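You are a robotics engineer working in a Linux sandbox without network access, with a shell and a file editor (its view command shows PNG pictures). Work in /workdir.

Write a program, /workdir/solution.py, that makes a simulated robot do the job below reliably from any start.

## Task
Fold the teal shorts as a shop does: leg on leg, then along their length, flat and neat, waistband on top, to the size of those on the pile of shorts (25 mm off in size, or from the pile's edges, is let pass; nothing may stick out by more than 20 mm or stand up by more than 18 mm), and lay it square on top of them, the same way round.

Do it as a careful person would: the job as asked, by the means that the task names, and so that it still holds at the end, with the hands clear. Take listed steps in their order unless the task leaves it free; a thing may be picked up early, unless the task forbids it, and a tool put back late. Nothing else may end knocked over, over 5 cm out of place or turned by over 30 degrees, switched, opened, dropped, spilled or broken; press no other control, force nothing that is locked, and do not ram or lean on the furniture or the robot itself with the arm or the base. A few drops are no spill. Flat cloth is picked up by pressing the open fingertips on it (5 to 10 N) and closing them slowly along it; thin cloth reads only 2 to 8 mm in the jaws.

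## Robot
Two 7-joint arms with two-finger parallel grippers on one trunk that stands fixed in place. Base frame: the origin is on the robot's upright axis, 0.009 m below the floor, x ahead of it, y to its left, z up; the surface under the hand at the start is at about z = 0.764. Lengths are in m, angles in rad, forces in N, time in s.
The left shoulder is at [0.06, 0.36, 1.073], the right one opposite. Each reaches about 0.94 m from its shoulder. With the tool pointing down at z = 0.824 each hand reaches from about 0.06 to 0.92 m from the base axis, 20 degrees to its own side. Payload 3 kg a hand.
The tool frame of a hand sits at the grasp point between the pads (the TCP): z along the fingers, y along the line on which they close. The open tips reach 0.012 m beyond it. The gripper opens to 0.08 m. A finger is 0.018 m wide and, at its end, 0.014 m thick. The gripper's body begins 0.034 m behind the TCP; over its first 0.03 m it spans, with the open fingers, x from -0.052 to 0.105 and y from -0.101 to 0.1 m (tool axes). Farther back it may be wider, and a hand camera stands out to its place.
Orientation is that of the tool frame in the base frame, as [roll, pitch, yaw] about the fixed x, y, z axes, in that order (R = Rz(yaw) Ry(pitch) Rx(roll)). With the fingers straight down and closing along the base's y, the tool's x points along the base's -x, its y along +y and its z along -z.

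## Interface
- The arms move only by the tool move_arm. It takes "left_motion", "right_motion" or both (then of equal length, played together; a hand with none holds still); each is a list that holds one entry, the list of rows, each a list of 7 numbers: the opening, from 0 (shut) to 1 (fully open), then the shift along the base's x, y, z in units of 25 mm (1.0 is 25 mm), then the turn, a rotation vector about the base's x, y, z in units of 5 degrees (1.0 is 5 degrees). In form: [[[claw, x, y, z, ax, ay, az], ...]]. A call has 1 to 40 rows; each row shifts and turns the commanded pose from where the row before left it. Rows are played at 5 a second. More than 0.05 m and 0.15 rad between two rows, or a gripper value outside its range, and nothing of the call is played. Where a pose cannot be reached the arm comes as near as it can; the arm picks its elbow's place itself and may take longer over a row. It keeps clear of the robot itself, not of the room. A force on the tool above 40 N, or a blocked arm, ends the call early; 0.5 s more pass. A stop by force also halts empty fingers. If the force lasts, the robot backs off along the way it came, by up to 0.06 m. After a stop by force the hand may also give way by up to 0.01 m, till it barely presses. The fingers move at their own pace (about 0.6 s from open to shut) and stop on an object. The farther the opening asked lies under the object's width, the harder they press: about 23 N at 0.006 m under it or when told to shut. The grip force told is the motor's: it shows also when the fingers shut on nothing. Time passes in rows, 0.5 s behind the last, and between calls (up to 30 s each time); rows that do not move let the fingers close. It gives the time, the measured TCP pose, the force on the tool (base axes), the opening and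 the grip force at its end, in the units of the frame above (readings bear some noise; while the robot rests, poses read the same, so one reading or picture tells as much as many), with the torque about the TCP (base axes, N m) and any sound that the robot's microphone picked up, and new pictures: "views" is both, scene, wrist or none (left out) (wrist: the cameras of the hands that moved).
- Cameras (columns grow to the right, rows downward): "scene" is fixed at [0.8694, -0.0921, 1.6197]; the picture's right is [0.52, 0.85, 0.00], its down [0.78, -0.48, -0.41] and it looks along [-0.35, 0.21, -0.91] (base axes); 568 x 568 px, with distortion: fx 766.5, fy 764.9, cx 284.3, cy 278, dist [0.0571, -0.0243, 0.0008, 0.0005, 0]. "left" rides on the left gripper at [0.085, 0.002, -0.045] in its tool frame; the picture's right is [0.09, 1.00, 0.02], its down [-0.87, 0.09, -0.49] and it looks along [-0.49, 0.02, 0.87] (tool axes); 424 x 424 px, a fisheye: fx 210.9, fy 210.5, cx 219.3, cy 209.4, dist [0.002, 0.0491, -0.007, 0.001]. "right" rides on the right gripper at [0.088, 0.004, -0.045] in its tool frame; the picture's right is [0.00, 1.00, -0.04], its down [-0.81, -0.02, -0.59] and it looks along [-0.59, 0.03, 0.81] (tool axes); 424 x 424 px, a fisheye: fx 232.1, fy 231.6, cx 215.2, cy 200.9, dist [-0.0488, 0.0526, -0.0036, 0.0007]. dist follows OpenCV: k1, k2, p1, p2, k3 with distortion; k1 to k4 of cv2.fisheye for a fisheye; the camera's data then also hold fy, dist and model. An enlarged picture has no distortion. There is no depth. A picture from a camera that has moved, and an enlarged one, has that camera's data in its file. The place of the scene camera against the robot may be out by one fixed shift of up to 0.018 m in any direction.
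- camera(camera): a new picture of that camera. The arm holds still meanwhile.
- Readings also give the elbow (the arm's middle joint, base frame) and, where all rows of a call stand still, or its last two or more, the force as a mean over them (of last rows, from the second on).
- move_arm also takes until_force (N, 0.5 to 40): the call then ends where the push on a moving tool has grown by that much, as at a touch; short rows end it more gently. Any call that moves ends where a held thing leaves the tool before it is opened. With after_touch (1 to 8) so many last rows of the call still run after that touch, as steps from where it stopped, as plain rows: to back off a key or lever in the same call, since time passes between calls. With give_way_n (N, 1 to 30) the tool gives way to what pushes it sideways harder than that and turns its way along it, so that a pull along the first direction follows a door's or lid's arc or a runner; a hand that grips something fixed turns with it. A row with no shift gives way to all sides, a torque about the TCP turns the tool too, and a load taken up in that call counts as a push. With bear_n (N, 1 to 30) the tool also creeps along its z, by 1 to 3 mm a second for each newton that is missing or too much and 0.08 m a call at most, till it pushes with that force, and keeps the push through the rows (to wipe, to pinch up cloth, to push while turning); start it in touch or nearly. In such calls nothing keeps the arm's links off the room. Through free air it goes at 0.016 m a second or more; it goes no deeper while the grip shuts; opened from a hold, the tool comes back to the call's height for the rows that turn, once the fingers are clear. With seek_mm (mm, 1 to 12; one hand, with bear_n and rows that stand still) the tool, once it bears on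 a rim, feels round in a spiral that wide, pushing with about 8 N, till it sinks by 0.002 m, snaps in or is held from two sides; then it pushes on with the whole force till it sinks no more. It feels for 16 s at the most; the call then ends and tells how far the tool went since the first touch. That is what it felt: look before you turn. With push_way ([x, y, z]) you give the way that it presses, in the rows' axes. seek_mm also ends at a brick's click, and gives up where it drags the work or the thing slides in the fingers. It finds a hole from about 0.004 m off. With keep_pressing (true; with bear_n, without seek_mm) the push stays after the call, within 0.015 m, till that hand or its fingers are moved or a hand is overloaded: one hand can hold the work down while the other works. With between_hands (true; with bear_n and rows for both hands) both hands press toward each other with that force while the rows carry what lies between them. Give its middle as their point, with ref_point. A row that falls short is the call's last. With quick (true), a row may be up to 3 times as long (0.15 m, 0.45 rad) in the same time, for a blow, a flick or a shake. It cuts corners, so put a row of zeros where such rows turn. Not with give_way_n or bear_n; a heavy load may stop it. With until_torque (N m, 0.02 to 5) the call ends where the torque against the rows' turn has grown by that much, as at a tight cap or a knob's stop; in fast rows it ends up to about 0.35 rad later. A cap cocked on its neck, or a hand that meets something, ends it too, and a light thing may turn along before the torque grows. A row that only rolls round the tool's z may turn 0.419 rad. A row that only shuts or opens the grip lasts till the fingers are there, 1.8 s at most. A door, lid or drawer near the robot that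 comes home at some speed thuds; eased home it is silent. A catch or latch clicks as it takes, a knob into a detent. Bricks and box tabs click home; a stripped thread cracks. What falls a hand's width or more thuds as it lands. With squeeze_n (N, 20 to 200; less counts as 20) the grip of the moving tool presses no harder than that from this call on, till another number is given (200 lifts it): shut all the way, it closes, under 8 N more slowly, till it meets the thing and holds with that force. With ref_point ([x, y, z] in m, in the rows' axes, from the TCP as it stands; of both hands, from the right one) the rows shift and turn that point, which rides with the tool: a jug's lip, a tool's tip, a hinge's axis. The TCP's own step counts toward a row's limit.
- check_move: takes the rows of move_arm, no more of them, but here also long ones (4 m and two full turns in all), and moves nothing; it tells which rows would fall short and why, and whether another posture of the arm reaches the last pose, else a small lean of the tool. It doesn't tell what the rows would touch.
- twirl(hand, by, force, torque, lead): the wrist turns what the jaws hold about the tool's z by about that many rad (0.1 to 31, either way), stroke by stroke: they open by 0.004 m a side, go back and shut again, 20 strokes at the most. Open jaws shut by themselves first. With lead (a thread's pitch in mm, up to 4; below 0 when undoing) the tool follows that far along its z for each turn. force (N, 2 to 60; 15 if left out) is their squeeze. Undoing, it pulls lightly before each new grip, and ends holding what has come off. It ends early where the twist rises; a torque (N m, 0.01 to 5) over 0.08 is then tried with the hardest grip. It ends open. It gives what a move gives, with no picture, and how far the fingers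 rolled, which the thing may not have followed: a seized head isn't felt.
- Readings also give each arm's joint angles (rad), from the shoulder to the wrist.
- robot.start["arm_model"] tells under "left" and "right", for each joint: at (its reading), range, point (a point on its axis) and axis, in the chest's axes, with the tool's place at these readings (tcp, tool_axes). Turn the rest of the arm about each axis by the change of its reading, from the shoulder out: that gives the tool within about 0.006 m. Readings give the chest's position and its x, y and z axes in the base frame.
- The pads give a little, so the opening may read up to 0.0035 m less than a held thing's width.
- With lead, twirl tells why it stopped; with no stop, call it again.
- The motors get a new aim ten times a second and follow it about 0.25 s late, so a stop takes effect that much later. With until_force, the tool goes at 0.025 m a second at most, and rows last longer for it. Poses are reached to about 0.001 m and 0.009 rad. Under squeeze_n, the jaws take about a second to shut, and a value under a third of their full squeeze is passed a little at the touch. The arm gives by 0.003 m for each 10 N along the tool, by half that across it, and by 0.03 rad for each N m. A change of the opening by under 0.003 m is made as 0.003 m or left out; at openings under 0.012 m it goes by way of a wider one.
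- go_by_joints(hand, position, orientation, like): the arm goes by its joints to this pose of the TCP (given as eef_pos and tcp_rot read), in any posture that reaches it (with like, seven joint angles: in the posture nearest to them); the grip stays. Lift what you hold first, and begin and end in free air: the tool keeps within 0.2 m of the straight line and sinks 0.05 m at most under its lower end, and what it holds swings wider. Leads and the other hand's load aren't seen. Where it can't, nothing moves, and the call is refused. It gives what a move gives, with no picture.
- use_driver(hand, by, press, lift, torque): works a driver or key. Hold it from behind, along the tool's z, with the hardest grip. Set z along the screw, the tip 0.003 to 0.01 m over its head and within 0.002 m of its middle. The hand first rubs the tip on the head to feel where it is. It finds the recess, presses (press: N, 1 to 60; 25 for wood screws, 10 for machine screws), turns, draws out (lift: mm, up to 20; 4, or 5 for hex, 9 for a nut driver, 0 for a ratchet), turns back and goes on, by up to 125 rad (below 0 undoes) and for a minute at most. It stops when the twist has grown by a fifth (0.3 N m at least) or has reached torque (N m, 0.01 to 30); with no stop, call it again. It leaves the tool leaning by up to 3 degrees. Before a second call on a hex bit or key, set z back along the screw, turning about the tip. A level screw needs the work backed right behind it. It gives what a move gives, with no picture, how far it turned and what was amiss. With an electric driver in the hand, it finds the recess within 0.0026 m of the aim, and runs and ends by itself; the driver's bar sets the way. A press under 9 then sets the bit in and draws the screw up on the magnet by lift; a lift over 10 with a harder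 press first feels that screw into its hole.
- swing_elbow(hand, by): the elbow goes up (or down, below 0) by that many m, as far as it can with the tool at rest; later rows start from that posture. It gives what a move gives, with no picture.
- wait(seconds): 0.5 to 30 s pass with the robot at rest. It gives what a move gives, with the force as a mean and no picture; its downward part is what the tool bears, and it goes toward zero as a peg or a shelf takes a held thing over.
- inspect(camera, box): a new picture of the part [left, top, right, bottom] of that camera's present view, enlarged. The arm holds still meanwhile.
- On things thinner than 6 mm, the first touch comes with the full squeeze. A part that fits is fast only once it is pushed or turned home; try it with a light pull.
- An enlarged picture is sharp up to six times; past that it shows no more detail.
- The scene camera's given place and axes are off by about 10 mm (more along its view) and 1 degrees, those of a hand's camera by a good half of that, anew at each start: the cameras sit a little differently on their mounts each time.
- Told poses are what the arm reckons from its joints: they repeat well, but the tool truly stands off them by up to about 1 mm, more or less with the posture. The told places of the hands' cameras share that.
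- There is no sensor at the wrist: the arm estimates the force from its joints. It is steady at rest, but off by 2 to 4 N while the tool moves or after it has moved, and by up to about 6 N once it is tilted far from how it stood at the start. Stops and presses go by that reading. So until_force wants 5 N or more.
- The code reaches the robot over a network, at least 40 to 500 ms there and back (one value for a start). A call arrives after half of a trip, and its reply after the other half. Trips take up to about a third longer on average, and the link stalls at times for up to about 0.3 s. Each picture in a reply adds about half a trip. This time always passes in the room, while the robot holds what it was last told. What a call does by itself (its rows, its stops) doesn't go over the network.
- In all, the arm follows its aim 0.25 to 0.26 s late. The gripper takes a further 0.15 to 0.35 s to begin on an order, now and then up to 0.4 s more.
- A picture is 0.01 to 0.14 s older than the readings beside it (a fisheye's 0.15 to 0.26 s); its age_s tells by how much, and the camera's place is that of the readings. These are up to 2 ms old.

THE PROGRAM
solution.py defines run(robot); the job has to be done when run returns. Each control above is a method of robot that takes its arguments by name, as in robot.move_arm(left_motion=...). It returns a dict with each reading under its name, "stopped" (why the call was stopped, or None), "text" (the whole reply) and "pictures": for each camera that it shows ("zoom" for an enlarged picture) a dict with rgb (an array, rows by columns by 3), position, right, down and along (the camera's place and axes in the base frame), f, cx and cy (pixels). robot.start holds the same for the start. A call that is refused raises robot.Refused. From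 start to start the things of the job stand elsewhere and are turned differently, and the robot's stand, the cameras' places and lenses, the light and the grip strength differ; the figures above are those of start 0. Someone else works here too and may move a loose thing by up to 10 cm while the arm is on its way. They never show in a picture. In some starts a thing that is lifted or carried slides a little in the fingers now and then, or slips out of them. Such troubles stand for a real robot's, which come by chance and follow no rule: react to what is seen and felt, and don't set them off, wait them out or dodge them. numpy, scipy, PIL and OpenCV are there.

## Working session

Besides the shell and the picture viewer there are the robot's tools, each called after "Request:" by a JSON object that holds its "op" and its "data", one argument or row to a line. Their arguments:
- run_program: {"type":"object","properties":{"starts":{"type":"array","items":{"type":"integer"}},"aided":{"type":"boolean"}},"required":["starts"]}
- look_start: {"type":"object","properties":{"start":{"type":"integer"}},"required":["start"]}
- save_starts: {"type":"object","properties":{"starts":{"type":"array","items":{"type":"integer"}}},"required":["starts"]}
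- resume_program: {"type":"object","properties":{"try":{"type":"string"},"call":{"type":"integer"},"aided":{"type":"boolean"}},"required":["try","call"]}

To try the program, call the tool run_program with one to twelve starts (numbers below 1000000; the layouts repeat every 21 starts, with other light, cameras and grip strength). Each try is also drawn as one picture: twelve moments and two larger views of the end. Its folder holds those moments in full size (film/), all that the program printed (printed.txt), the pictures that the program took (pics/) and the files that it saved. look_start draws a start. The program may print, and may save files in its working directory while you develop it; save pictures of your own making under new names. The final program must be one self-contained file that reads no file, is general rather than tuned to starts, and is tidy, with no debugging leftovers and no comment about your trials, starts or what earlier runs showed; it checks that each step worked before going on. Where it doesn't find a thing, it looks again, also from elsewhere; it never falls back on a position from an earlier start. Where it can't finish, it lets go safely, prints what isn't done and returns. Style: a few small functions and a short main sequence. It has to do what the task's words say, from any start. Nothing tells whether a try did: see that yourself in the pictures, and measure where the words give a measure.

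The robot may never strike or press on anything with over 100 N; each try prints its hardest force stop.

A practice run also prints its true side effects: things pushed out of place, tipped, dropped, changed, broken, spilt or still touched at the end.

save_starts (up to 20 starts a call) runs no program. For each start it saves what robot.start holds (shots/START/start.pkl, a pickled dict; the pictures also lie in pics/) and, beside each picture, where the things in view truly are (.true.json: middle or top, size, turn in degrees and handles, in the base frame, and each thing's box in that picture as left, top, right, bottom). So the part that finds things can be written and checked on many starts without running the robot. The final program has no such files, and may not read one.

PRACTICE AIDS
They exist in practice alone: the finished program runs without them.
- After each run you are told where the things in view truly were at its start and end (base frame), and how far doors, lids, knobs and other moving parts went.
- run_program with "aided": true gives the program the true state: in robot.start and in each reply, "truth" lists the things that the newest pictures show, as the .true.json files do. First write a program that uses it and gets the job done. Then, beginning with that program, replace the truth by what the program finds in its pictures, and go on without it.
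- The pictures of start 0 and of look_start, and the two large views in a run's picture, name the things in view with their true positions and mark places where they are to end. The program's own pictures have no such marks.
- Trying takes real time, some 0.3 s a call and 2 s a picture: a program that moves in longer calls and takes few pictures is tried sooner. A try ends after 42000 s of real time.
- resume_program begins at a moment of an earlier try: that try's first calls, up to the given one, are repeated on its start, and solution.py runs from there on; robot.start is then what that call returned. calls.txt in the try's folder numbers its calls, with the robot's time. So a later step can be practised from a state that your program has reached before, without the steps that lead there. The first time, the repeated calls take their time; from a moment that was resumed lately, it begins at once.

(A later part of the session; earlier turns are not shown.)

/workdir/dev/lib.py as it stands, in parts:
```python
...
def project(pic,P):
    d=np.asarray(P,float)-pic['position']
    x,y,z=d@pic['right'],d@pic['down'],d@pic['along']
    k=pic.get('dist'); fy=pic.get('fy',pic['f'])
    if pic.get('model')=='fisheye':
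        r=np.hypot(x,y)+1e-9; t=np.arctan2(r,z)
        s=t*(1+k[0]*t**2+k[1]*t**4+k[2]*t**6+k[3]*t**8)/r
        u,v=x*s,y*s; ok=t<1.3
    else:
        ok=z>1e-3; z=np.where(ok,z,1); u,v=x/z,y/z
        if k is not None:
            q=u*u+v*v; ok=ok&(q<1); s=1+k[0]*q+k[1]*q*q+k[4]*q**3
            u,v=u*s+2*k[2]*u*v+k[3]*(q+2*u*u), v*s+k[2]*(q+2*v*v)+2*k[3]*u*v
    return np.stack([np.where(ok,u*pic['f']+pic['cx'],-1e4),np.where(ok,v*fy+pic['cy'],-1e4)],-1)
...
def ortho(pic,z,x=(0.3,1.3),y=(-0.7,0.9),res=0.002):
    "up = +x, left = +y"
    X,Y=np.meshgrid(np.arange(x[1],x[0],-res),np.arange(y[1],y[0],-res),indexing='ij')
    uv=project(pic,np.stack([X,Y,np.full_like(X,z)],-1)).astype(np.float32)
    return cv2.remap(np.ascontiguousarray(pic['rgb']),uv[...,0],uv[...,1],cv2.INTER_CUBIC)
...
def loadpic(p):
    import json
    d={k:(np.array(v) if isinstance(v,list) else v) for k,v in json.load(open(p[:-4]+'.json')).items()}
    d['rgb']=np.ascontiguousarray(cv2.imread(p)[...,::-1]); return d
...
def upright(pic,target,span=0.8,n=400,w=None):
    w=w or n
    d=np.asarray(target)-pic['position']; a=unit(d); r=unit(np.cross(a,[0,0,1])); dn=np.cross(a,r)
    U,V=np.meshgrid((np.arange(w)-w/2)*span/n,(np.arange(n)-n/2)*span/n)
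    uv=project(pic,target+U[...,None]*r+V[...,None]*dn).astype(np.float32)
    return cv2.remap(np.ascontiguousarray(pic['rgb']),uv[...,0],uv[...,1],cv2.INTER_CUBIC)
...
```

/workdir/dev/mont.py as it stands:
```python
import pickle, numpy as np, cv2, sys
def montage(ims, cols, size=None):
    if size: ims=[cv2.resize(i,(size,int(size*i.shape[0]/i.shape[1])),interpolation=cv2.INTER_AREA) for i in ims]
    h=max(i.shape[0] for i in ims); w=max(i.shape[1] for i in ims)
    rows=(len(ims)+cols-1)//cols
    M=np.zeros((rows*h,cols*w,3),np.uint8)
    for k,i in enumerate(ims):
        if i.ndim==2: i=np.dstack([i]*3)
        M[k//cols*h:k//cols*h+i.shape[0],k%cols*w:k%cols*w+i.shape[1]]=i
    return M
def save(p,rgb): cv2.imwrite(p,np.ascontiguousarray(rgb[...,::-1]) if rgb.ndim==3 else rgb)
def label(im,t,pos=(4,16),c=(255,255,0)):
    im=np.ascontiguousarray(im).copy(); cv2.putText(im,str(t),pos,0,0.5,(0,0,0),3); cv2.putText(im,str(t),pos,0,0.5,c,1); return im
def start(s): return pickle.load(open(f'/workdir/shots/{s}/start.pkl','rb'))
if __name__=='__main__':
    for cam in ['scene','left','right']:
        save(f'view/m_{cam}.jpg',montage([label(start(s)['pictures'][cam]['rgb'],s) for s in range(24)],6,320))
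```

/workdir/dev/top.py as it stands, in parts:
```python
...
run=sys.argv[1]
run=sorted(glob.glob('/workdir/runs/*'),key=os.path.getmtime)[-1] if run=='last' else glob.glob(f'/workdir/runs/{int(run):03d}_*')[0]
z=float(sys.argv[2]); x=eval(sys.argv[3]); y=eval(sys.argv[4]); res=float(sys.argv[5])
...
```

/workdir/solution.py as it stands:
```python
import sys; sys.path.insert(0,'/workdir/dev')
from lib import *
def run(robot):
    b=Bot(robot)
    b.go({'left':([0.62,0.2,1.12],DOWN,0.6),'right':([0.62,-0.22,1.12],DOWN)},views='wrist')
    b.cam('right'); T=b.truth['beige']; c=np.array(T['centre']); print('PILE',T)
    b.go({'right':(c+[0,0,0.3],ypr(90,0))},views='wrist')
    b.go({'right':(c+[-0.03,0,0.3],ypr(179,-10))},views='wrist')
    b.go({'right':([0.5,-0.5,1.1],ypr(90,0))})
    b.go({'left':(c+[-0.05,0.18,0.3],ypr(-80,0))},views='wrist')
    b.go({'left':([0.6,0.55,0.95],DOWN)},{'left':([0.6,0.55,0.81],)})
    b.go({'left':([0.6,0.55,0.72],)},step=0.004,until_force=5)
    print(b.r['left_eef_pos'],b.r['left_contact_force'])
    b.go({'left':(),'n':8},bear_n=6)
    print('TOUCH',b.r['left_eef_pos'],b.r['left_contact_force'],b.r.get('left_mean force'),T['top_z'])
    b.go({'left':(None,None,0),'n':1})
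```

View /workdir/view/a.jpg

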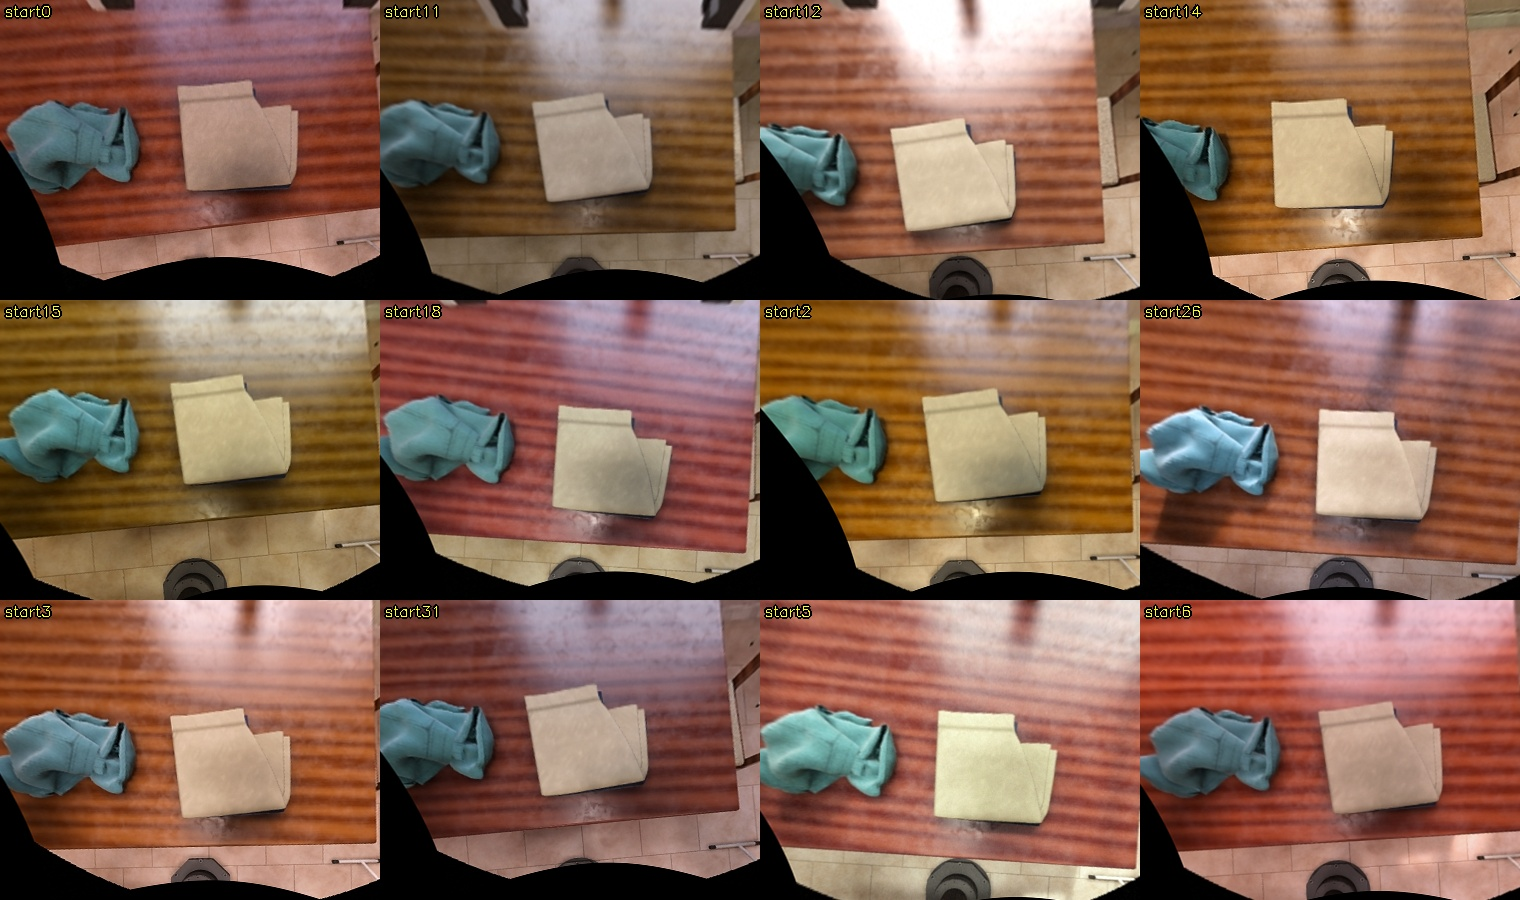

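```bash
cd /workdir && mkdir -p src && cat > src/a_head.py <<'E'
"""Fold the teal shorts and lay them on the pile of folded shorts."""
import cv2
import numpy as np
from scipy.ndimage import map_coordinates
from scipy.optimize import minimize
from scipy.spatial.transform import Rotation

HANDS = ("left", "right")
OTHER = {"left": "right", "right": "left"}
SIDE = {"left": 1, "right": -1}
X, Y, Z = np.eye(3)
DOWN = Rotation.from_matrix([[-1, 0, 0], [0, 1, 0], [0, 0, -1]])

# Top views are maps of the table: rows run along x, columns along y.
MAP_ORIGIN, MAP_CELL, MAP_SHAPE = np.array([0.24, -0.66]), 0.003, (300, 500)

# Outline of folded shorts: along the centre fold towards the waistband, and to the left.
FOLDED = np.array([[0, 0], [0.265, 0], [0.265, -0.185], [0.197, -0.203],
                   [0.197, -0.283], [0.182, -0.3], [0, -0.272]])


class Trouble(Exception):
    """A step has not worked."""


# ---------------------------------------------------------------- geometry

def unit(v):
    return np.asarray(v, float) / (np.linalg.norm(v) + 1e-12)


def heading(degrees):
    return np.array([np.cos(np.radians(degrees)), np.sin(np.radians(degrees)), 0])


def bearing(v):
    return np.degrees(np.arctan2(v[1], v[0]))


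def at(xy, z):
    return np.array([xy[0], xy[1], z])


def tool(yaw, lean=0, towards=0):
    """Fingers down, turned by yaw, their tips leaning towards a bearing (degrees)."""
    tilt = Rotation.from_rotvec(np.radians(lean) * heading(towards - 90))
    return tilt * Rotation.from_euler("z", yaw, degrees=True) * DOWN


def placed(points, pose):
    """Plane points after a pose (x, y, turn in degrees, scale)."""
    axes = np.array([heading(pose[2])[:2], heading(pose[2] + 90)[:2]])
    return np.asarray(pose[:2]) + pose[3] * np.asarray(points) @ axes


def along_edges(polygon, spacing=0.006):
    """Points along a clockwise polygon and the inward normal at each."""
    points, normals = [], []
    for a, b in zip(polygon, np.roll(polygon, -1, axis=0)):
        count = max(1, int(np.linalg.norm(b - a) / spacing))
        points += [a + (b - a) * (k + 0.5) / count for k in range(count)]
        normals += [unit(b - a)[::-1] * [1, -1]] * count
    return np.array(points), np.array(normals)


# ---------------------------------------------------------------- seeing

def project(picture, points):
    """Pixels at which points of the base frame show in a hand camera's picture."""
    offset = np.asarray(points, float) - picture["position"]
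    x, y, z = (offset @ picture[axis] for axis in ("right", "down", "along"))
    radius = np.hypot(x, y) + 1e-9
    angle = np.arctan2(radius, z)
    stretch = angle * np.polyval([*picture["dist"][::-1], 1], angle ** 2) / radius
    pixels = np.stack([x * stretch * picture["f"] + picture["cx"],
                       y * stretch * picture["fy"] + picture["cy"]], axis=-1)
    return np.where(angle[..., None] < 1.05, pixels, -99).astype(np.float32)


def top_view(picture, z):
    """Log colours of the level plane at height z as a map, and where they are known."""
    xy = MAP_ORIGIN + np.moveaxis(np.indices(MAP_SHAPE), 0, -1) * MAP_CELL
    pixels = project(picture, np.dstack([xy, np.full(MAP_SHAPE, z)]))
    rgb = cv2.GaussianBlur(np.asarray(picture["rgb"], np.float32), (0, 0), 0.7)
    known = ((pixels > 2) & (pixels < np.array(rgb.shape[1::-1]) - 3)).all(axis=-1)
    view = cv2.remap(rgb, pixels, None, cv2.INTER_LINEAR)
    return np.log(view + 12), known & (view.max(axis=-1) > 8)


def sample(image, xy):
    cells = np.moveaxis((np.asarray(xy)[..., :2] - MAP_ORIGIN) / MAP_CELL, -1, 0)
    return map_coordinates(np.asarray(image, np.float32), cells, order=1)


def paling(picture, z, blur):
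    """Maps of how sharply the view grows paler along x and along y, each within 1."""
    view, known = top_view(picture, z)
    slopes = np.array(np.gradient(cv2.GaussianBlur(view @ [-0.5, 1, 0.5], (0, 0), blur)))
    known = cv2.erode(known.astype(np.uint8), np.ones((11, 11)))
    return (known * slopes / (np.hypot(*slopes) + 0.08 / blur)).astype(np.float32)


def edge_fit(slopes, points, normals, pose):
    """How well an outline at a pose lies on edges that are paler inside."""
    where, inward = placed(points, pose), placed(normals, (0, 0, pose[2], 1))
    return np.mean(sum(sample(slopes[k], where) * inward[:, k] for k in (0, 1)))


def find_pile(picture, z):
    """Pose of the folded outline in a picture, and the quality of the fit."""
    points, normals = along_edges(FOLDED)
    coarse, fine = paling(picture, z, 2.0), paling(picture, z, 0.8)
    guesses = []
    for turn in range(-44, 45, 4):
        where, inward = placed(points, (0, 0, turn, 1)), placed(normals, (0, 0, turn, 1))
        cells = np.round((where - where.min(axis=0)) / MAP_CELL).astype(int)
        stencil = np.zeros((*cells.max(axis=0) + 1, 2), np.float32)
        stencil[tuple(cells.T)] = inward
        score = cv2.matchTemplate(np.dstack(coarse), stencil, cv2.TM_CCORR)
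        corner = MAP_ORIGIN + MAP_CELL * np.array(np.unravel_index(score.argmax(), score.shape))
        guesses.append((score.max(), *corner - where.min(axis=0), turn, 1))
    pose, steps = np.array(max(guesses)[1:]), np.diag([0.004, 0.004, 1.5, 0.02])
    for slopes in (coarse, fine):
        best = minimize(lambda p: -edge_fit(slopes, points, normals, p), pose, method="Nelder-Mead",
                        options={"initial_simplex": [pose, *pose + steps], "maxfev": 120})
        pose = best.x
    return pose, -best.fun


def find_table_edge(picture, z):
    """The table's near edge as x = offset + slope * y, and its contrast."""
    view, known = top_view(picture, z)
    xs = np.arange(0.27, 0.68, MAP_CELL)
    ys = picture["position"][1] + np.arange(-0.25, 0.25, 0.01)
    lines = []
    for slope in np.arange(-0.24, 0.241, 0.015):
        where = np.dstack(np.broadcast_arrays(xs[:, None] + slope * (ys - ys.mean()), ys))
        pale = np.where(sample(known, where) > 0.99, sample(view @ [-0.5, 1, 0.5], where), np.nan)
        steps = [np.nan_to_num(np.roll(pale, k, axis=0) - np.roll(pale, -k, axis=0)) for k in (1, 2, 5, 9)]
        contrast = np.median(np.min(steps[1:], axis=0) + steps[0], axis=1)[9:-9]
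        lines.append((contrast.max(), xs[9 + contrast.argmax()] - slope * ys.mean(), slope))
    contrast, offset, slope = max(lines)
    return (offset, slope), contrast


def teal_map(picture, z):
    """Map of the largest teal patch in a picture, taken to lie at height z."""
    view, known = top_view(picture, z)
    green, blue = view[..., 1] - view[..., 0], view[..., 2] - view[..., 1]
    hue = known & (green + blue > 0.03) & (blue < 0.8 * green + 0.1)
    sure = hue & (green > 0.12)
    if sure.sum() < 100:
        return np.zeros(MAP_SHAPE, bool)
    teal = (hue & (green > max(0.04, np.median(green[sure]) - 0.26))).astype(np.uint8)
    teal = cv2.morphologyEx(teal, cv2.MORPH_OPEN, np.ones((2, 2)))
    teal = cv2.morphologyEx(teal, cv2.MORPH_CLOSE, np.ones((3, 3)))
    patches = cv2.findContours(teal, cv2.RETR_EXTERNAL, cv2.CHAIN_APPROX_NONE)[0]
    return cv2.drawContours(0 * teal, sorted(patches, key=cv2.contourArea)[-1:], -1, 1, -1) > 0


def points_of(mask):
    return MAP_ORIGIN + np.argwhere(mask) * MAP_CELL

E
sed -i 's/cv2.MORPH_OPEN, np.ones((2, 2))/cv2.MORPH_OPEN, cv2.getStructuringElement(cv2.MORPH_CROSS, (3, 3))/' src/a_head.py
cat > dev/t1.py <<'E'
import sys,glob,time,json; sys.path[:0]=['dev','src']
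from mont import *; from lib import loadpic,ortho
from a_head import *
for r in sorted(glob.glob('runs/032_*')):
    T=eval([l for l in open(r+'/printed.txt') if l.startswith('PILE')][0][5:])
    C=np.array(T['corners'])[:,:2]; N=C[np.argmax(C@[-1,1])]; F=C[np.argmax(C@[1,1])]
    out=[]
    for n in ['002_right','003_right','004_right','007_left']:
        t=time.time(); p,q=find_pile(loadpic(f'{r}/pics/{n}.png'),T['top_z']-0.006)
        e=placed([[0.13,0]],p)[0]-(N+F)/2
        out.append(f'{e[0]*1e3:3.0f},{e[1]*1e3:3.0f} {p[2]-bearing(F-N):4.1f} {p[3]:.3f} q{q:.2f}')
    e=[find_table_edge(loadpic(f'{r}/pics/{n}.png'),T['top_z']-0.031) for n in ['001_left','003_right','007_left']]
    print(r[14:].rjust(2),' | '.join(out),' '.join(f'({a[0]:.3f},{a[1]:.2f},{c:.1f})' for a,c in e))
print(time.time()-t)
E
python dev/t1.py
```

```text
 0  -5,  1 -0.0 1.006 q0.67 |  -4,  0  0.3 1.006 q0.72 |  -4,  3  0.1 1.005 q0.74 |  -3,  4  0.6 1.024 q0.73 (0.483,-0.12,1.5) (0.483,-0.13,0.5) (0.488,-0.12,1.2)Traceback (most recent call last):
  File "/workdir/dev/t1.py", line 9, in <module>
    t=time.time(); p,q=find_pile(loadpic(f'{r}/pics/{n}.png'),T['top_z']-0.006)
                                 ~~~~~~~^^^^^^^^^^^^^^^^^^^^^
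  File "/workdir/dev/lib.py", line 44, in loadpic
    d={k:(np.array(v) if isinstance(v,list) else v) for k,v in json.load(open(p[:-4]+'.json')).items()}
                                                                         ~~~~^^^^^^^^^^^^^^^^
FileNotFoundError: [Errno 2] No such file or directory: 'runs/032_start11/pics/004_right.json'
```

```bash
cd /workdir && cat > dev/t1.py <<'E'
import sys,glob,time,json; sys.path[:0]=['dev','src']
from mont import *; from lib import loadpic,ortho
from a_head import *
for r in sorted(glob.glob('runs/032_*')):
    T=eval([l for l in open(r+'/printed.txt') if l.startswith('PILE')][0][5:])
    C=np.array(T['corners'])[:,:2]; N=C[np.argmax(C@[-1,1])]; F=C[np.argmax(C@[1,1])]
    out=[]; R=sorted(glob.glob(r+'/pics/*right.png')); L=sorted(glob.glob(r+'/pics/*left.png'))
    for n in [R[1],R[-2],R[-1],L[-1]]:
        t=time.time(); p,q=find_pile(loadpic(n),T['top_z']-0.004); t=time.time()-t
        e=placed([[0.13,0]],p)[0]-(N+F)/2
        out.append(f'{e[0]*1e3:3.0f},{e[1]*1e3:3.0f} {p[2]-bearing(F-N):4.1f} {p[3]:.3f} q{q:.2f}')
    e=[find_table_edge(loadpic(n),T['top_z']-0.031) for n in [L[1],L[-1]]]
    print(r[14:].rjust(2),' | '.join(out),' '.join(f'({a[0]:.3f},{a[1]:.2f},{c:.1f})' for a,c in e))
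print(t)
for s in range(21):
    S=start(s); T=[t for f in glob.glob(f'shots/{s}/pics/*right*.true.json') for t in json.load(open(f))['things'] if 'beige' in t['name']][0]
    C=np.array(T['corners'])[:,:2]; N=C[np.argmax(C@[-1,1])]; F=C[np.argmax(C@[1,1])]
    (a,b),c=find_table_edge(S['pictures']['left'],T['top_z']-0.031)
    p,q=find_pile(S['pictures']['right'],T['top_z']-0.004)
    print(s,N,F,f'yaw {bearing(F-N):.0f} edge@.25 {a+b*.25:.3f} slope {b:.2f} c{c:.1f} err',np.round((p[:2]-N)*1e3),round(q,2))
E
python dev/t1.py
```

```text
 0  -2,  1 -0.1 1.005 q0.67 |  -4, -1  0.3 1.000 q0.72 |  -3,  2  0.0 0.999 q0.74 |  -3,  5  0.6 1.020 q0.73 (0.483,-0.12,1.5) (0.488,-0.12,1.2)
11  -3,-10 -0.3 0.970 q0.64 |   1, -1 -0.2 0.972 q0.75 |  -6, -2 -0.1 0.968 q0.75 |  -5, -5  0.1 1.008 q0.75 (0.483,-0.03,1.4) (0.477,-0.03,0.5)
12  -5, -1  0.3 1.001 q0.65 |  -2,  2  0.1 1.002 q0.73 |  -4,  6  0.5 1.002 q0.74 |  -9,  1 -0.8 0.997 q0.73 (0.429,-0.04,0.8) (0.466,0.09,0.1)
14 -14,  4 -0.0 1.021 q0.70 |  -5, -5 -0.1 1.031 q0.74 |   6,  2 -0.3 1.029 q0.74 |   2,  0  0.1 0.974 q0.76 (0.465,-0.07,1.7) (0.475,-0.07,1.1)
15  -3, -2 -1.1 0.981 q0.64 |  -2,  1 -1.2 0.990 q0.74 |  -2, -3 -1.1 0.987 q0.75 |  -0, -0  0.3 0.990 q0.73 (0.509,-0.10,1.0) (0.514,-0.10,0.3)
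18  -9,  6  0.1 0.981 q0.66 | -12, -2  0.3 0.992 q0.72 |  -2, -8  0.4 0.989 q0.71 |  -3, -0 -0.3 0.985 q0.72 (0.480,0.08,0.9) (0.486,0.08,1.2)
 2  -2,  2 -0.5 1.016 q0.67 |  -1,  2  0.2 1.027 q0.73 |  -2,  4 -0.4 1.020 q0.73 |  -3, -1 -0.2 0.962 q0.75 (0.486,-0.03,1.5) (0.491,-0.03,1.1)
26   1, -0  0.4 1.009 q0.71 |  -2,  4  0.5 1.011 q0.75 |  -9,  6  0.7 1.008 q0.75 |   1,  5  0.9 1.024 q0.74 (0.438,0.06,1.0) (0.440,0.03,0.2)
 3  -2, -1 -0.1 0.989 q0.67 |  -4,  2  0.0 0.994 q0.73 |  -6, -2  0.2 0.990 q0.74 |  -9,  1  0.6 0.973 q0.72 (0.450,-0.01,1.5) (0.451,-0.03,1.2)
31  -9, -4  0.4 0.981 q0.67 |  -3,  0  0.5 0.989 q0.75 |  -6, -0  0.6 0.984 q0.76 |  -5,  4  0.3 1.016 q0.74 (0.498,-0.09,1.3) (0.549,-0.03,0.1)
 5  -3,  3 -0.3 1.021 q0.68 |  -2,  4 -0.2 1.031 q0.72 |  -2,  7  0.1 1.029 q0.73 |  -5,  7  0.1 0.961 q0.72 (0.444,0.06,1.2) (0.448,0.08,0.5)
 6 -12,  2  0.5 1.001 q0.65 |  -5, -6  0.3 1.007 q0.74 |   3,  1  0.5 1.007 q0.75 |  -7,  6  0.5 1.015 q0.74 (0.465,-0.06,1.6) (0.468,-0.06,1.3)
0.19843125343322754
0 [ 0.602 -0.114] [ 0.867 -0.093] yaw 5 edge@.25 0.453 slope -0.12 c1.5 err [-6. -1.] 0.64
1 [ 0.554 -0.192] [ 0.811 -0.127] yaw 14 edge@.25 0.431 slope -0.09 c1.5 err [-9.  2.] 0.63
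2 [ 0.575 -0.089] [ 0.838 -0.055] yaw 7 edge@.25 0.480 slope -0.03 c1.7 err [-2.  2.] 0.58
3 [ 0.53  -0.102] [ 0.794 -0.072] yaw 6 edge@.25 0.446 slope -0.01 c0.4 err [ 1. -1.] 0.64
4 [ 0.581 -0.009] [0.844 0.025] yaw 7 edge@.25 0.466 slope -0.09 c1.1 err [-3.  1.] 0.57
5 [ 0.541 -0.085] [ 0.806 -0.097] yaw -3 edge@.25 0.453 slope 0.06 c0.5 err [-2.  3.] 0.59
6 [ 0.551 -0.133] [ 0.813 -0.097] yaw 8 edge@.25 0.449 slope -0.06 c1.4 err [-10.   0.] 0.59
7 [ 0.597 -0.072] [ 0.862 -0.067] yaw 1 edge@.25 0.441 slope -0.09 c0.4 err [-5. 11.] 0.62
8 [ 0.549 -0.041] [ 0.812 -0.076] yaw -8 edge@.25 0.462 slope 0.05 c1.0 err [-12.  -1.] 0.55
9 [ 0.587 -0.111] [ 0.851 -0.089] yaw 5 edge@.25 0.457 slope -0.09 c1.8 err [-8. -6.] 0.69
10 [ 0.59  -0.049] [ 0.851 -0.005] yaw 10 edge@.25 0.463 slope -0.07 c0.4 err [-4.  3.] 0.58
11 [ 0.569 -0.057] [ 0.831 -0.016] yaw 9 edge@.25 0.474 slope -0.03 c0.9 err [ 3. -6.] 0.61
12 [ 0.5   -0.012] [0.762 0.027] yaw 8 edge@.25 0.412 slope -0.04 c0.3 err [-4. -2.] 0.47
13 [ 0.549 -0.099] [ 0.815 -0.097] yaw 0 edge@.25 0.467 slope 0.03 c1.3 err [-1. -3.] 0.63
14 [0.573 0.01 ] [0.838 0.022] yaw 3 edge@.25 0.443 slope -0.07 c1.5 err [-15.   5.] 0.69
15 [ 0.615 -0.109] [ 0.877 -0.069] yaw 9 edge@.25 0.443 slope -0.10 c0.6 err [-0. -0.] 0.55
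16 [ 0.577 -0.144] [ 0.839 -0.1  ] yaw 10 edge@.25 0.452 slope 0.15 c0.4 err [ 7. -3.] 0.64
17 [ 0.597 -0.008] [0.86 0.02] yaw 6 edge@.25 0.481 slope -0.12 c0.3 err [-8. -4.] 0.4
18 [ 0.566 -0.082] [ 0.83  -0.102] yaw -4 edge@.25 0.500 slope 0.08 c1.3 err [-5.  5.] 0.68
19 [ 0.589 -0.118] [ 0.85  -0.071] yaw 10 edge@.25 0.462 slope -0.06 c0.6 err [-13.  -2.] 0.44
20 [ 0.601 -0.072] [ 0.864 -0.035] yaw 8 edge@.25 0.493 slope -0.06 c0.7 err [-4.  0.] 0.39
```

```bash
cd /workdir && python - <<'E'
s=open('src/a_head.py').read()
s=s.replace('''def top_view(picture, z):
    """Log colours of the level plane at height z as a map, and where they are known."""
    xy = MAP_ORIGIN + np.moveaxis(np.indices(MAP_SHAPE), 0, -1) * MAP_CELL
    pixels = project(picture, np.dstack([xy, np.full(MAP_SHAPE, z)]))
''','''def level(z):
    """The map's points at height z."""
    xy = MAP_ORIGIN + np.moveaxis(np.indices(MAP_SHAPE), 0, -1) * MAP_CELL
    return np.dstack([xy, np.full(MAP_SHAPE, z)])


def colours(picture, grid):
    """Log colours that a picture shows at a grid of points, and where they are known."""
    pixels = project(picture, grid)
''').replace('top_view(picture, z)','colours(picture, level(z))')
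s=s.replace('''def teal_map(picture, z):
    """Map of the largest teal patch in a picture, taken to lie at height z."""
    view, known = colours(picture, level(z))''','''def teal_patch(picture, grid):
    """Which points of a grid show the picture's largest teal patch."""
    view, known = colours(picture, grid)''').replace('return np.zeros(MAP_SHAPE, bool)','return np.zeros_like(sure)')
open('src/a_head.py','w').write(s)
E
cat > src/b_arms.py <<'E'

# ---------------------------------------------------------------- moving

def reaching(hand, position, yaw):
    """A pose at a position, leaning away from the shoulder no more than the reach asks."""
    offset = position - np.array([0.06, 0.36 * SIDE[hand], 1.073])
    leans = np.radians(np.arange(76))
    wrist = np.hypot(np.hypot(*offset[:2]) - 0.21 * np.sin(leans) - 0.088 * np.cos(leans),
                     offset[2] + 0.21 * np.cos(leans) - 0.088 * np.sin(leans))
    return position, tool(yaw, np.maximum(wrist, 0.705).argmin(), bearing(offset))


def tip_drop(rotation, opening):
    """How far the lowest fingertip corner lies under the TCP."""
    return np.abs(rotation.as_matrix()[2]) @ [0.009, 0.04 * opening + 0.014, 0.012]


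class Arms:
    """The two arms, their last readings and the table that they work on."""

    def __init__(self, robot):
        self.robot, self.reading = robot, robot.start
        self.opening = dict.fromkeys(HANDS, 1.0)
        self.holding = set()
        self.table = self.edge = None

    def position(self, hand):
        return np.array(self.reading[hand + "_eef_pos"])

    def rotation(self, hand):
        return Rotation.from_euler("xyz", self.reading[hand + "_tcp_rot"])

    def width(self, hand):
        return self.reading[hand + "_width"]

    def shifted(self, hand, shift):
        return self.position(hand) + shift, self.rotation(hand)

    def picture(self, hand):
        return self.robot.camera(camera=hand)["pictures"][hand]

    def rows(self, ways, step):
        """Motion rows through waypoints, each {hand: (position, rotation)}."""
        poses = {hand: self.shifted(hand, 0) for way in ways for hand in way}
        rows = {hand: [] for hand in poses}
        for way in ways:
            goals = {**poses, **way}
            legs = {hand: np.r_[(goals[hand][0] - position) / 0.025,
                                (goals[hand][1] * rotation.inv()).as_rotvec(degrees=True) / 5]
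                    for hand, (position, rotation) in poses.items()}
            count = 1 + int(max(max(np.linalg.norm(leg[:3]) * 0.025 / step, np.linalg.norm(leg[3:]) / 1.68)
                                for leg in legs.values()))
            for hand, leg in legs.items():
                rows[hand] += [[self.opening[hand], *(leg / count).tolist()]] * count
            poses = goals
        return rows

    def move(self, *ways, step=0.048, may_touch=False, **options):
        """Go through waypoints. Tells whether a touch ended the move, where that is allowed."""
        rows = self.rows(ways, step)
        for first in range(0, max(map(len, rows.values())), 40):
            motions = {hand + "_motion": [part[first:first + 40]] for hand, part in rows.items()}
            self.reading = self.robot.move_arm(**motions, **options)
            lost = {hand for hand in self.holding if self.width(hand) < 0.0008}
            self.holding -= lost
            if lost:
                raise Trouble("the cloth slipped out of the fingers")
            if self.reading["stopped"] and may_touch:
                return True
            if self.reading["stopped"] or "out of reach" in self.reading["text"]:
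                raise Trouble(self.reading["stopped"] or "a pose is out of reach")
        return False

    def grip(self, hands, opening):
        self.opening.update(dict.fromkeys(hands, opening))
        self.holding -= set(hands)
        return self.move({hand: self.shifted(hand, 0) for hand in hands}, may_touch=True)

    def pinch(self, poses, opening):
        """Set the open fingertips down on the cloth at poses and close them along it."""
        self.opening.update(dict.fromkeys(poses, opening))

        def over(height):
            return {hand: (at(position, self.table + tip_drop(rotation, opening) + height), rotation)
                    for hand, (position, rotation) in poses.items()}
        self.move(over(0.1), over(0.025))
        self.move(over(0.002), step=0.008, may_touch=True)
        if self.grip(poses, 0.0):
            self.move({hand: self.shifted(hand, 0.003 * Z) for hand in poses}, may_touch=True)
        self.holding |= {hand for hand in poses if self.width(hand) > 0.001}
        return set(poses) <= self.holding

E
cat > src/z_dev.py <<'E'

# ================= development wrapper
import os as _os, time as _time, pickle as _pickle, traceback as _tb, sys as _sys
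START=int(_os.getcwd().split('start')[-1].split('_')[0]) if 'start' in _os.getcwd() else 0
_EV=[]
def LOG(*a):
    with open('log.txt','a') as f: f.write(' '.join(str(np.round(x,3).tolist()) if isinstance(x,(np.ndarray,float)) else str(x) for x in a)+'\n')
print=LOG
class _Proxy:
    def __init__(s,r):
        s.r=r; s.start=r.start; s.Refused=r.Refused; s.t0=_time.time(); s.n=0; s.truth={}
        if 'left_eef_pos' not in s.start: s.start=r.wait(seconds=0.5)
    def __getattr__(s,name):
        def call(**kw):
            who='/'.join([f.name for f in _tb.extract_stack()[:-1] if f.filename==_tb.extract_stack()[-1].filename and f.name not in('run','move')][-3:])
            try: r=getattr(s.r,name)(**kw)
            except s.r.Refused as e: LOG('REFUSED',name,who,str(e)[:200]); raise
            s.n+=1
            if r.get('pictures'): s.truth={t['name'].split()[-2]:t for t in r.get('truth',[]) if len(t['name'].split())>1}
            if 'left_eef_pos' in r:
                extra=[l for l in r['text'].split('\n') if not l.startswith(('left_','right_','t:','chest','stopped','left joints','right joints'))]
                LOG(f"#{s.n} {_time.time()-s.t0:.0f}|{r['t']:.0f} {who}",*[f"{h[0]}({' '.join('%.3f'%v for v in r[h+'_eef_pos'])}) F{np.linalg.norm(r[h+'_contact_force']):.0f} w{r[h+'_width']*1e3:.1f}" for h in HANDS],(r['stopped'] or '')[:160],str(extra)[:260] if extra else '')
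                _EV.append(('read',s.n,who,{k:v for k,v in r.items() if k.startswith(('left_','right_'))}))
            for c,p in (r.get('pictures') or {}).items():
                _EV.append(('pic',s.n,who,c,dict(p),s.truth))
            return r
        return call
_pinch=Arms.pinch
def _p(self,poses,*a,**k):
    _EV.append(('pinch',{h:(p,R.as_matrix()) for h,(p,R) in poses.items()})); return _pinch(self,poses,*a,**k)
Arms.pinch=_p
_init=Arms.__init__
def _i(self,*a):
    global _A; _A=self; _init(self,*a)
Arms.__init__=_i
_run=run
def run(robot):
    try: _run(_Proxy(robot))
    except Exception as e: LOG('EXC',_tb.format_exc()[-700:])
    _pickle.dump(dict(ev=_EV,table=_A.table,edge=_A.edge),open('ev.pkl','wb'))
E
cat > src/exp.py <<'E'

def lookout(arms, hand, xy, height=0.38):
    return reaching(hand, at(xy, arms.table + height), 0)

def parked(arms, hand):
    return at([0.55, {"left": 0.62, "right": -0.36}[hand]], arms.table + 0.2), tool(-70 * SIDE[hand], 35, -70 * SIDE[hand])

def shorts_seen(arms, hand, height=0.01):
    return teal_patch(arms.picture(hand), level(arms.table + height))

def survey(arms):
    arms.table = 0.76
    arms.move({"left": lookout(arms, "left", (0.52, 0.28)), "right": lookout(arms, "right", (0.6, -0.25))})
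    picture = arms.picture("left")
    shorts = points_of(teal_patch(picture, level(arms.table)))
    spot = [shorts[:, 0].mean() - 0.05, shorts[:, 1].max() + 0.12]
    arms.move({"left": (at(spot, arms.table + 0.2), DOWN)}, {"left": (at(spot, arms.table + 0.04), DOWN)})
    arms.move({"left": (at(spot, arms.table - 0.03), DOWN)}, step=0.004, until_force=5, may_touch=True)
    arms.table = arms.position("left")[2] - 0.012
    arms.edge = find_table_edge(picture, arms.table)[0]
    arms.move({"left": arms.shifted("left", 0.15 * Z)}, {"left": lookout(arms, "left", shorts.mean(axis=0), 0.3)})

def hanging_length(arms, hand):
    top = arms.position(hand)
    across, down = np.meshgrid(np.arange(-0.25, 0.25, 0.004), np.arange(0.1, 0.8, 0.004))
    seen = teal_patch(arms.picture(OTHER[hand]), top + across[..., None] * X - down[..., None] * Z)
    return down[seen].max()

def trail(arms, hand, spot):
    other = OTHER[hand]; way = SIDE[hand] * Y
    start = at(spot, arms.table) - 0.08 * way
    arms.move({h: arms.shifted(h, 0.12 * Z) for h in HANDS},
              {hand: reaching(hand, start + 0.69 * Z, 0), other: parked(arms, other)})
    length = min(0.66, hanging_length(arms, hand)); LOG('length', length)
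    arms.move({hand: reaching(hand, start + (length + 0.02) * Z, 0)},
              {hand: reaching(hand, start + 0.18 * Z + (length - 0.1) * way, 0)},
              {hand: reaching(hand, start + 0.18 * Z + (length - 0.0) * way, 0),
               other: lookout(arms, other, at(spot, 0) - 0.05 * way, 0.3)})
    cloth = points_of(shorts_seen(arms, other))
    reach = np.linalg.norm(cloth - arms.position(hand)[:2], axis=1)
    tip = cloth[reach.argmax()]
    inward = unit(cloth[np.linalg.norm(cloth - tip, axis=1) < 0.05].mean(axis=0) - tip)
    LOG('tip', tip, 'reach', reach.max(), 'inward', bearing(inward))
    return tip + 0.012 * inward, length

def run(robot):
    arms = Arms(robot)
    survey(arms)
    pile, _ = find_pile(arms.picture("right"), arms.table + 0.028)
    free = placed(FOLDED, pile)[:, 1].max()
    cloth = points_of(shorts_seen(arms, "left", 0.02))
    d = heading([90, 180, 0, 135, 45, -90][START % 6])[:2]
    p = cloth[(cloth @ d).argmax()] - 0.02 * d
    LOG(arms.pinch({"left": reaching("left", at(p, arms.table), 0)}, 0.7))
    spot = [0.58, max(0.05, free + 0.11)]
    tip, length = trail(arms, "left", spot)
    LOG(arms.pinch({"right": reaching("right", at(tip, arms.table), 0)}, 0.8))
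    arms.grip(["left"], 0.8)
    tip, length = trail(arms, "right", [0.58, 0.14])
    LOG(arms.pinch({"left": reaching("left", at(tip, arms.table), 0)}, 0.8))
    def both(x, h): return {k: reaching(k, np.array([x, 0.25 + SIDE[k] * (length - 0.07) / 2, arms.table + h]), 0) for k in HANDS}
    arms.move({h: arms.shifted(h, 0.2 * Z) for h in HANDS}, both(0.65, 0.46), both(0.8, 0.44), views='wrist')
    arms.move(both(0.55, 0.2), views='wrist')
    arms.move(both(0.45, 0.05))
    arms.grip(HANDS, 0.8)
    arms.move({h: arms.shifted(h, 0.12 * Z) for h in HANDS}, {"left": lookout(arms, "left", (0.62, 0.25)), "right": parked(arms, "right")})
    arms.picture("left")
E
cat > dev/ev.py <<'E'
"usage: ev.py run [filter-substring] [cols] [res] [starts] : ortho views with truth and pinches"
import sys,glob,pickle,re; sys.path[:0]=['/workdir/dev']
from mont import *; from lib import *
def load(run,starts=None):
    out=[]
    for r in sorted(glob.glob(f'/workdir/runs/{int(run):03d}_*'),key=lambda r:int(r.split('start')[-1])):
        s=int(r.split('start')[-1])
        if starts is None or s in starts:
            try: out.append((s,pickle.load(open(r+'/ev.pkl','rb'))))
            except FileNotFoundError: pass
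    return out
def draw(D,k,s,x=(0.3,1.0),y=(-0.45,0.65),res=0.003,dz=0.01):
    e=D['ev'][k]; pic=e[4]; z=D['table']+dz
    im=np.ascontiguousarray(ortho(pic,z,x,y,res)); px=lambda p:(int((y[1]-p[1])/res),int((x[1]-p[0])/res))
    if 'hanging' in e[2]:
        rd=[q for q in D['ev'][:k] if q[0]=='read'][-1][3]; top=np.array(rd[{'left':'right','right':'left'}[e[3]]+'_eef_pos']); tg=top-[0,0,0.38]
        n,w=im.shape[:2]; im=np.ascontiguousarray(upright(pic,tg,0.8,n,w))
        d=tg-pic['position']; a=unit(d); r=unit(np.cross(a,[0,0,1])); dn=np.cross(a,r)
        def pp(p):
            v=np.array(p)-pic['position']; v=v*np.linalg.norm(d)/(v@a); return int(w/2+v@r*n/0.8),int(n/2+v@dn*n/0.8)
    else:
        def pp(p):
            v=np.array(p)-pic['position']; return px(pic['position']+v*(z-pic['position'][2])/min(v[2],-0.01))
    for c,t in zip(e[5].get('teal',{}).get('own_corners',[]),'HhWw'):
        cv2.circle(im,pp(c),2,(255,255,0) if t in 'Hh' else (255,0,255),-1); cv2.putText(im,t,pp(c),0,0.4,(255,255,255))
    for q in D['ev'][k+1:]:
        if q[0]=='pic': break
        if q[0]=='pinch':
            for p,R in q[1].values(): cv2.line(im,px(p-0.03*R[:,1]),px(p+0.03*R[:,1]),(0,255,0),1); cv2.circle(im,px(p),2,(0,255,0),1)
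    return label(im,f'{s} #{e[1]} {e[2].split("/")[0][:12]}')
if __name__=='__main__':
    a=dict(f='',cols=6,res=0.004,starts=None,x=(0.3,1.0),y=(-0.45,0.65),dz=0.01,sl=slice(None),out='a'); a.update({k:(v if k in('f','out') else eval(v)) for k,v in (t.split('=') for t in sys.argv[2:])})
    ims=[]
    for s,D in load(sys.argv[1],a['starts']):
        ks=[k for k,e in enumerate(D['ev']) if e[0]=='pic' and re.search(a['f'],e[2]+':'+e[3])]
        ks=ks[a['sl']] if isinstance(a['sl'],slice) else [ks[i] for i in a['sl'] if -len(ks)<=i<len(ks)]
        ims+=[draw(D,k,s,a['x'],a['y'],a['res'],a['dz']) for k in ks]
    save(f"/workdir/view/{a['out']}.jpg",montage(ims,a['cols']))
E
cat src/a_head.py src/b_arms.py src/exp.py src/z_dev.py > solution.py; python -c "import solution"
```

```text
(no output)
```

Request:
{"op": "run_program", "data": {
  "starts": [0,1,2,3,4,5],
  "aided": true
}}

```text
start 0: the program ran to its end; ended at 71 s after 31 calls; force stops 1, the hardest at 40 N; side effects: none; picture: runs/033_start0/film.png
truly, at the start (base frame, m): teal shorts middle [0.714, 0.171, 0.796], its own corners (two of the hem, then the upper outer ends) [[0.661, 0.204, 0.765], [0.694, 0.098, 0.765], [0.673, 0.078, 0.789], [0.618, 0.202, 0.768]], the middle of its top edge [0.716, 0.085, 0.809], 19% lying open; folded beige shorts middle [0.74, -0.243, 0.787]; folded blue shorts middle [0.736, -0.25, 0.771]
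truly, at the end (base frame, m): teal shorts middle [0.512, 0.303, 0.737], its own corners (two of the hem, then the upper outer ends) [[0.549, 0.554, 0.776], [0.478, 0.044, 0.538], [0.695, 0.142, 0.773], [0.631, 0.516, 0.776]], the middle of its top edge [0.668, 0.338, 0.765], 48% lying open; folded beige shorts middle [0.74, -0.243, 0.787]; folded blue shorts middle [0.736, -0.25, 0.771]

start 1: the program ran to its end; ended at 73 s after 31 calls; force stops 0; side effects: teal shorts on the floor; picture: runs/033_start1/film.png
truly, at the start (base frame, m): teal shorts middle [0.695, 0.125, 0.778], its own corners (two of the hem, then the upper outer ends) [[0.644, 0.16, 0.747], [0.673, 0.052, 0.747], [0.651, 0.033, 0.772], [0.601, 0.159, 0.751]], the middle of its top edge [0.694, 0.039, 0.791], 19% lying open; folded beige shorts middle [0.712, -0.297, 0.769]; folded blue shorts middle [0.708, -0.304, 0.754]
truly, at the end (base frame, m): teal shorts middle [0.382, 0.295, 0.012], its own corners (two of the hem, then the upper outer ends) [[0.18, 0.283, -0.006], [0.412, 0.167, -0.008], [0.405, 0.405, -0.008], [0.397, 0.529, -0.002]], the middle of its top edge [0.41, 0.437, -0.006], 37% lying open; folded beige shorts middle [0.712, -0.297, 0.769]; folded blue shorts middle [0.708, -0.304, 0.754]

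start 2: the program ran to its end; ended at 70 s after 31 calls; force stops 0; side effects: teal shorts on the floor; picture: runs/033_start2/film.png
truly, at the start (base frame, m): teal shorts middle [0.72, 0.203, 0.794], its own corners (two of the hem, then the upper outer ends) [[0.67, 0.241, 0.763], [0.694, 0.132, 0.763], [0.671, 0.114, 0.788], [0.627, 0.242, 0.767]], the middle of its top edge [0.714, 0.117, 0.808], 19% lying open; folded beige shorts middle [0.72, -0.212, 0.785]; folded blue shorts middle [0.715, -0.218, 0.77]
truly, at the end (base frame, m): teal shorts middle [0.44, 0.14, 0.025], its own corners (two of the hem, then the upper outer ends) [[0.421, 0.171, 0.008], [0.297, 0.189, 0.008], [0.508, -0.094, 0.023], [0.494, 0.224, 0.038]], the middle of its top edge [0.531, 0.077, 0.01], 36% lying open; folded beige shorts middle [0.719, -0.213, 0.785]; folded blue shorts middle [0.715, -0.219, 0.77]

start 3: the program ran to its end; ended at 66 s after 31 calls; force stops 0; side effects: teal shorts on the floor; picture: runs/033_start3/film.png
truly, at the start (base frame, m): teal shorts middle [0.692, 0.186, 0.792], its own corners (two of the hem, then the upper outer ends) [[0.642, 0.224, 0.761], [0.665, 0.115, 0.761], [0.643, 0.097, 0.785], [0.599, 0.226, 0.764]], the middle of its top edge [0.686, 0.1, 0.805], 19% lying open; folded beige shorts middle [0.673, -0.227, 0.783]; folded blue shorts middle [0.669, -0.233, 0.768]
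truly, at the end (base frame, m): teal shorts middle [0.445, 0.248, 0.018], its own corners (two of the hem, then the upper outer ends) [[0.53, 0.52, 0.01], [0.42, 0.122, 0.006], [0.416, 0.0, 0.009], [0.281, 0.318, 0.01]], the middle of its top edge [0.303, 0.152, 0.007], 41% lying open; folded beige shorts middle [0.673, -0.228, 0.783]; folded blue shorts middle [0.669, -0.233, 0.768]

start 4: the program ran to its end; ended at 30 s after 15 calls; force stops 0; side effects: teal shorts is still touched; picture: runs/033_start4/film.png
truly, at the start (base frame, m): teal shorts middle [0.704, 0.277, 0.777], its own corners (two of the hem, then the upper outer ends) [[0.652, 0.312, 0.746], [0.682, 0.205, 0.747], [0.66, 0.186, 0.771], [0.609, 0.311, 0.75]], the middle of its top edge [0.703, 0.191, 0.791], 19% lying open; folded beige shorts middle [0.724, -0.132, 0.768]; folded blue shorts middle [0.72, -0.138, 0.753]
truly, at the end (base frame, m): teal shorts middle [0.543, 0.288, 0.8], its own corners (two of the hem, then the upper outer ends) [[0.545, 0.225, 0.748], [0.567, 0.148, 0.747], [0.567, 0.11, 0.749], [0.434, 0.269, 0.739]], the middle of its top edge [0.437, 0.249, 0.756], 23% lying open; folded beige shorts middle [0.724, -0.132, 0.768]

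start 5: the program ran to its end; ended at 77 s after 31 calls; force stops 0; side effects: teal shorts on the floor; picture: runs/033_start5/film.png
truly, at the start (base frame, m): teal shorts middle [0.698, 0.176, 0.777], its own corners (two of the hem, then the upper outer ends) [[0.652, 0.218, 0.747], [0.665, 0.108, 0.747], [0.641, 0.092, 0.771], [0.61, 0.224, 0.75]], the middle of its top edge [0.684, 0.091, 0.791], 19% lying open; folded beige shorts middle [0.662, -0.231, 0.769]; folded blue shorts middle [0.656, -0.236, 0.753]
truly, at the end (base frame, m): teal shorts middle [0.432, 0.257, 0.007], its own corners (two of the hem, then the upper outer ends) [[0.383, 0.229, 0.031], [0.581, 0.233, -0.008], [0.463, 0.382, -0.008], [0.285, 0.374, -0.006]], the middle of its top edge [0.437, 0.426, -0.008], 32% lying open; folded beige shorts middle [0.662, -0.231, 0.768]; folded blue shorts middle [0.656, -0.236, 0.753]
```

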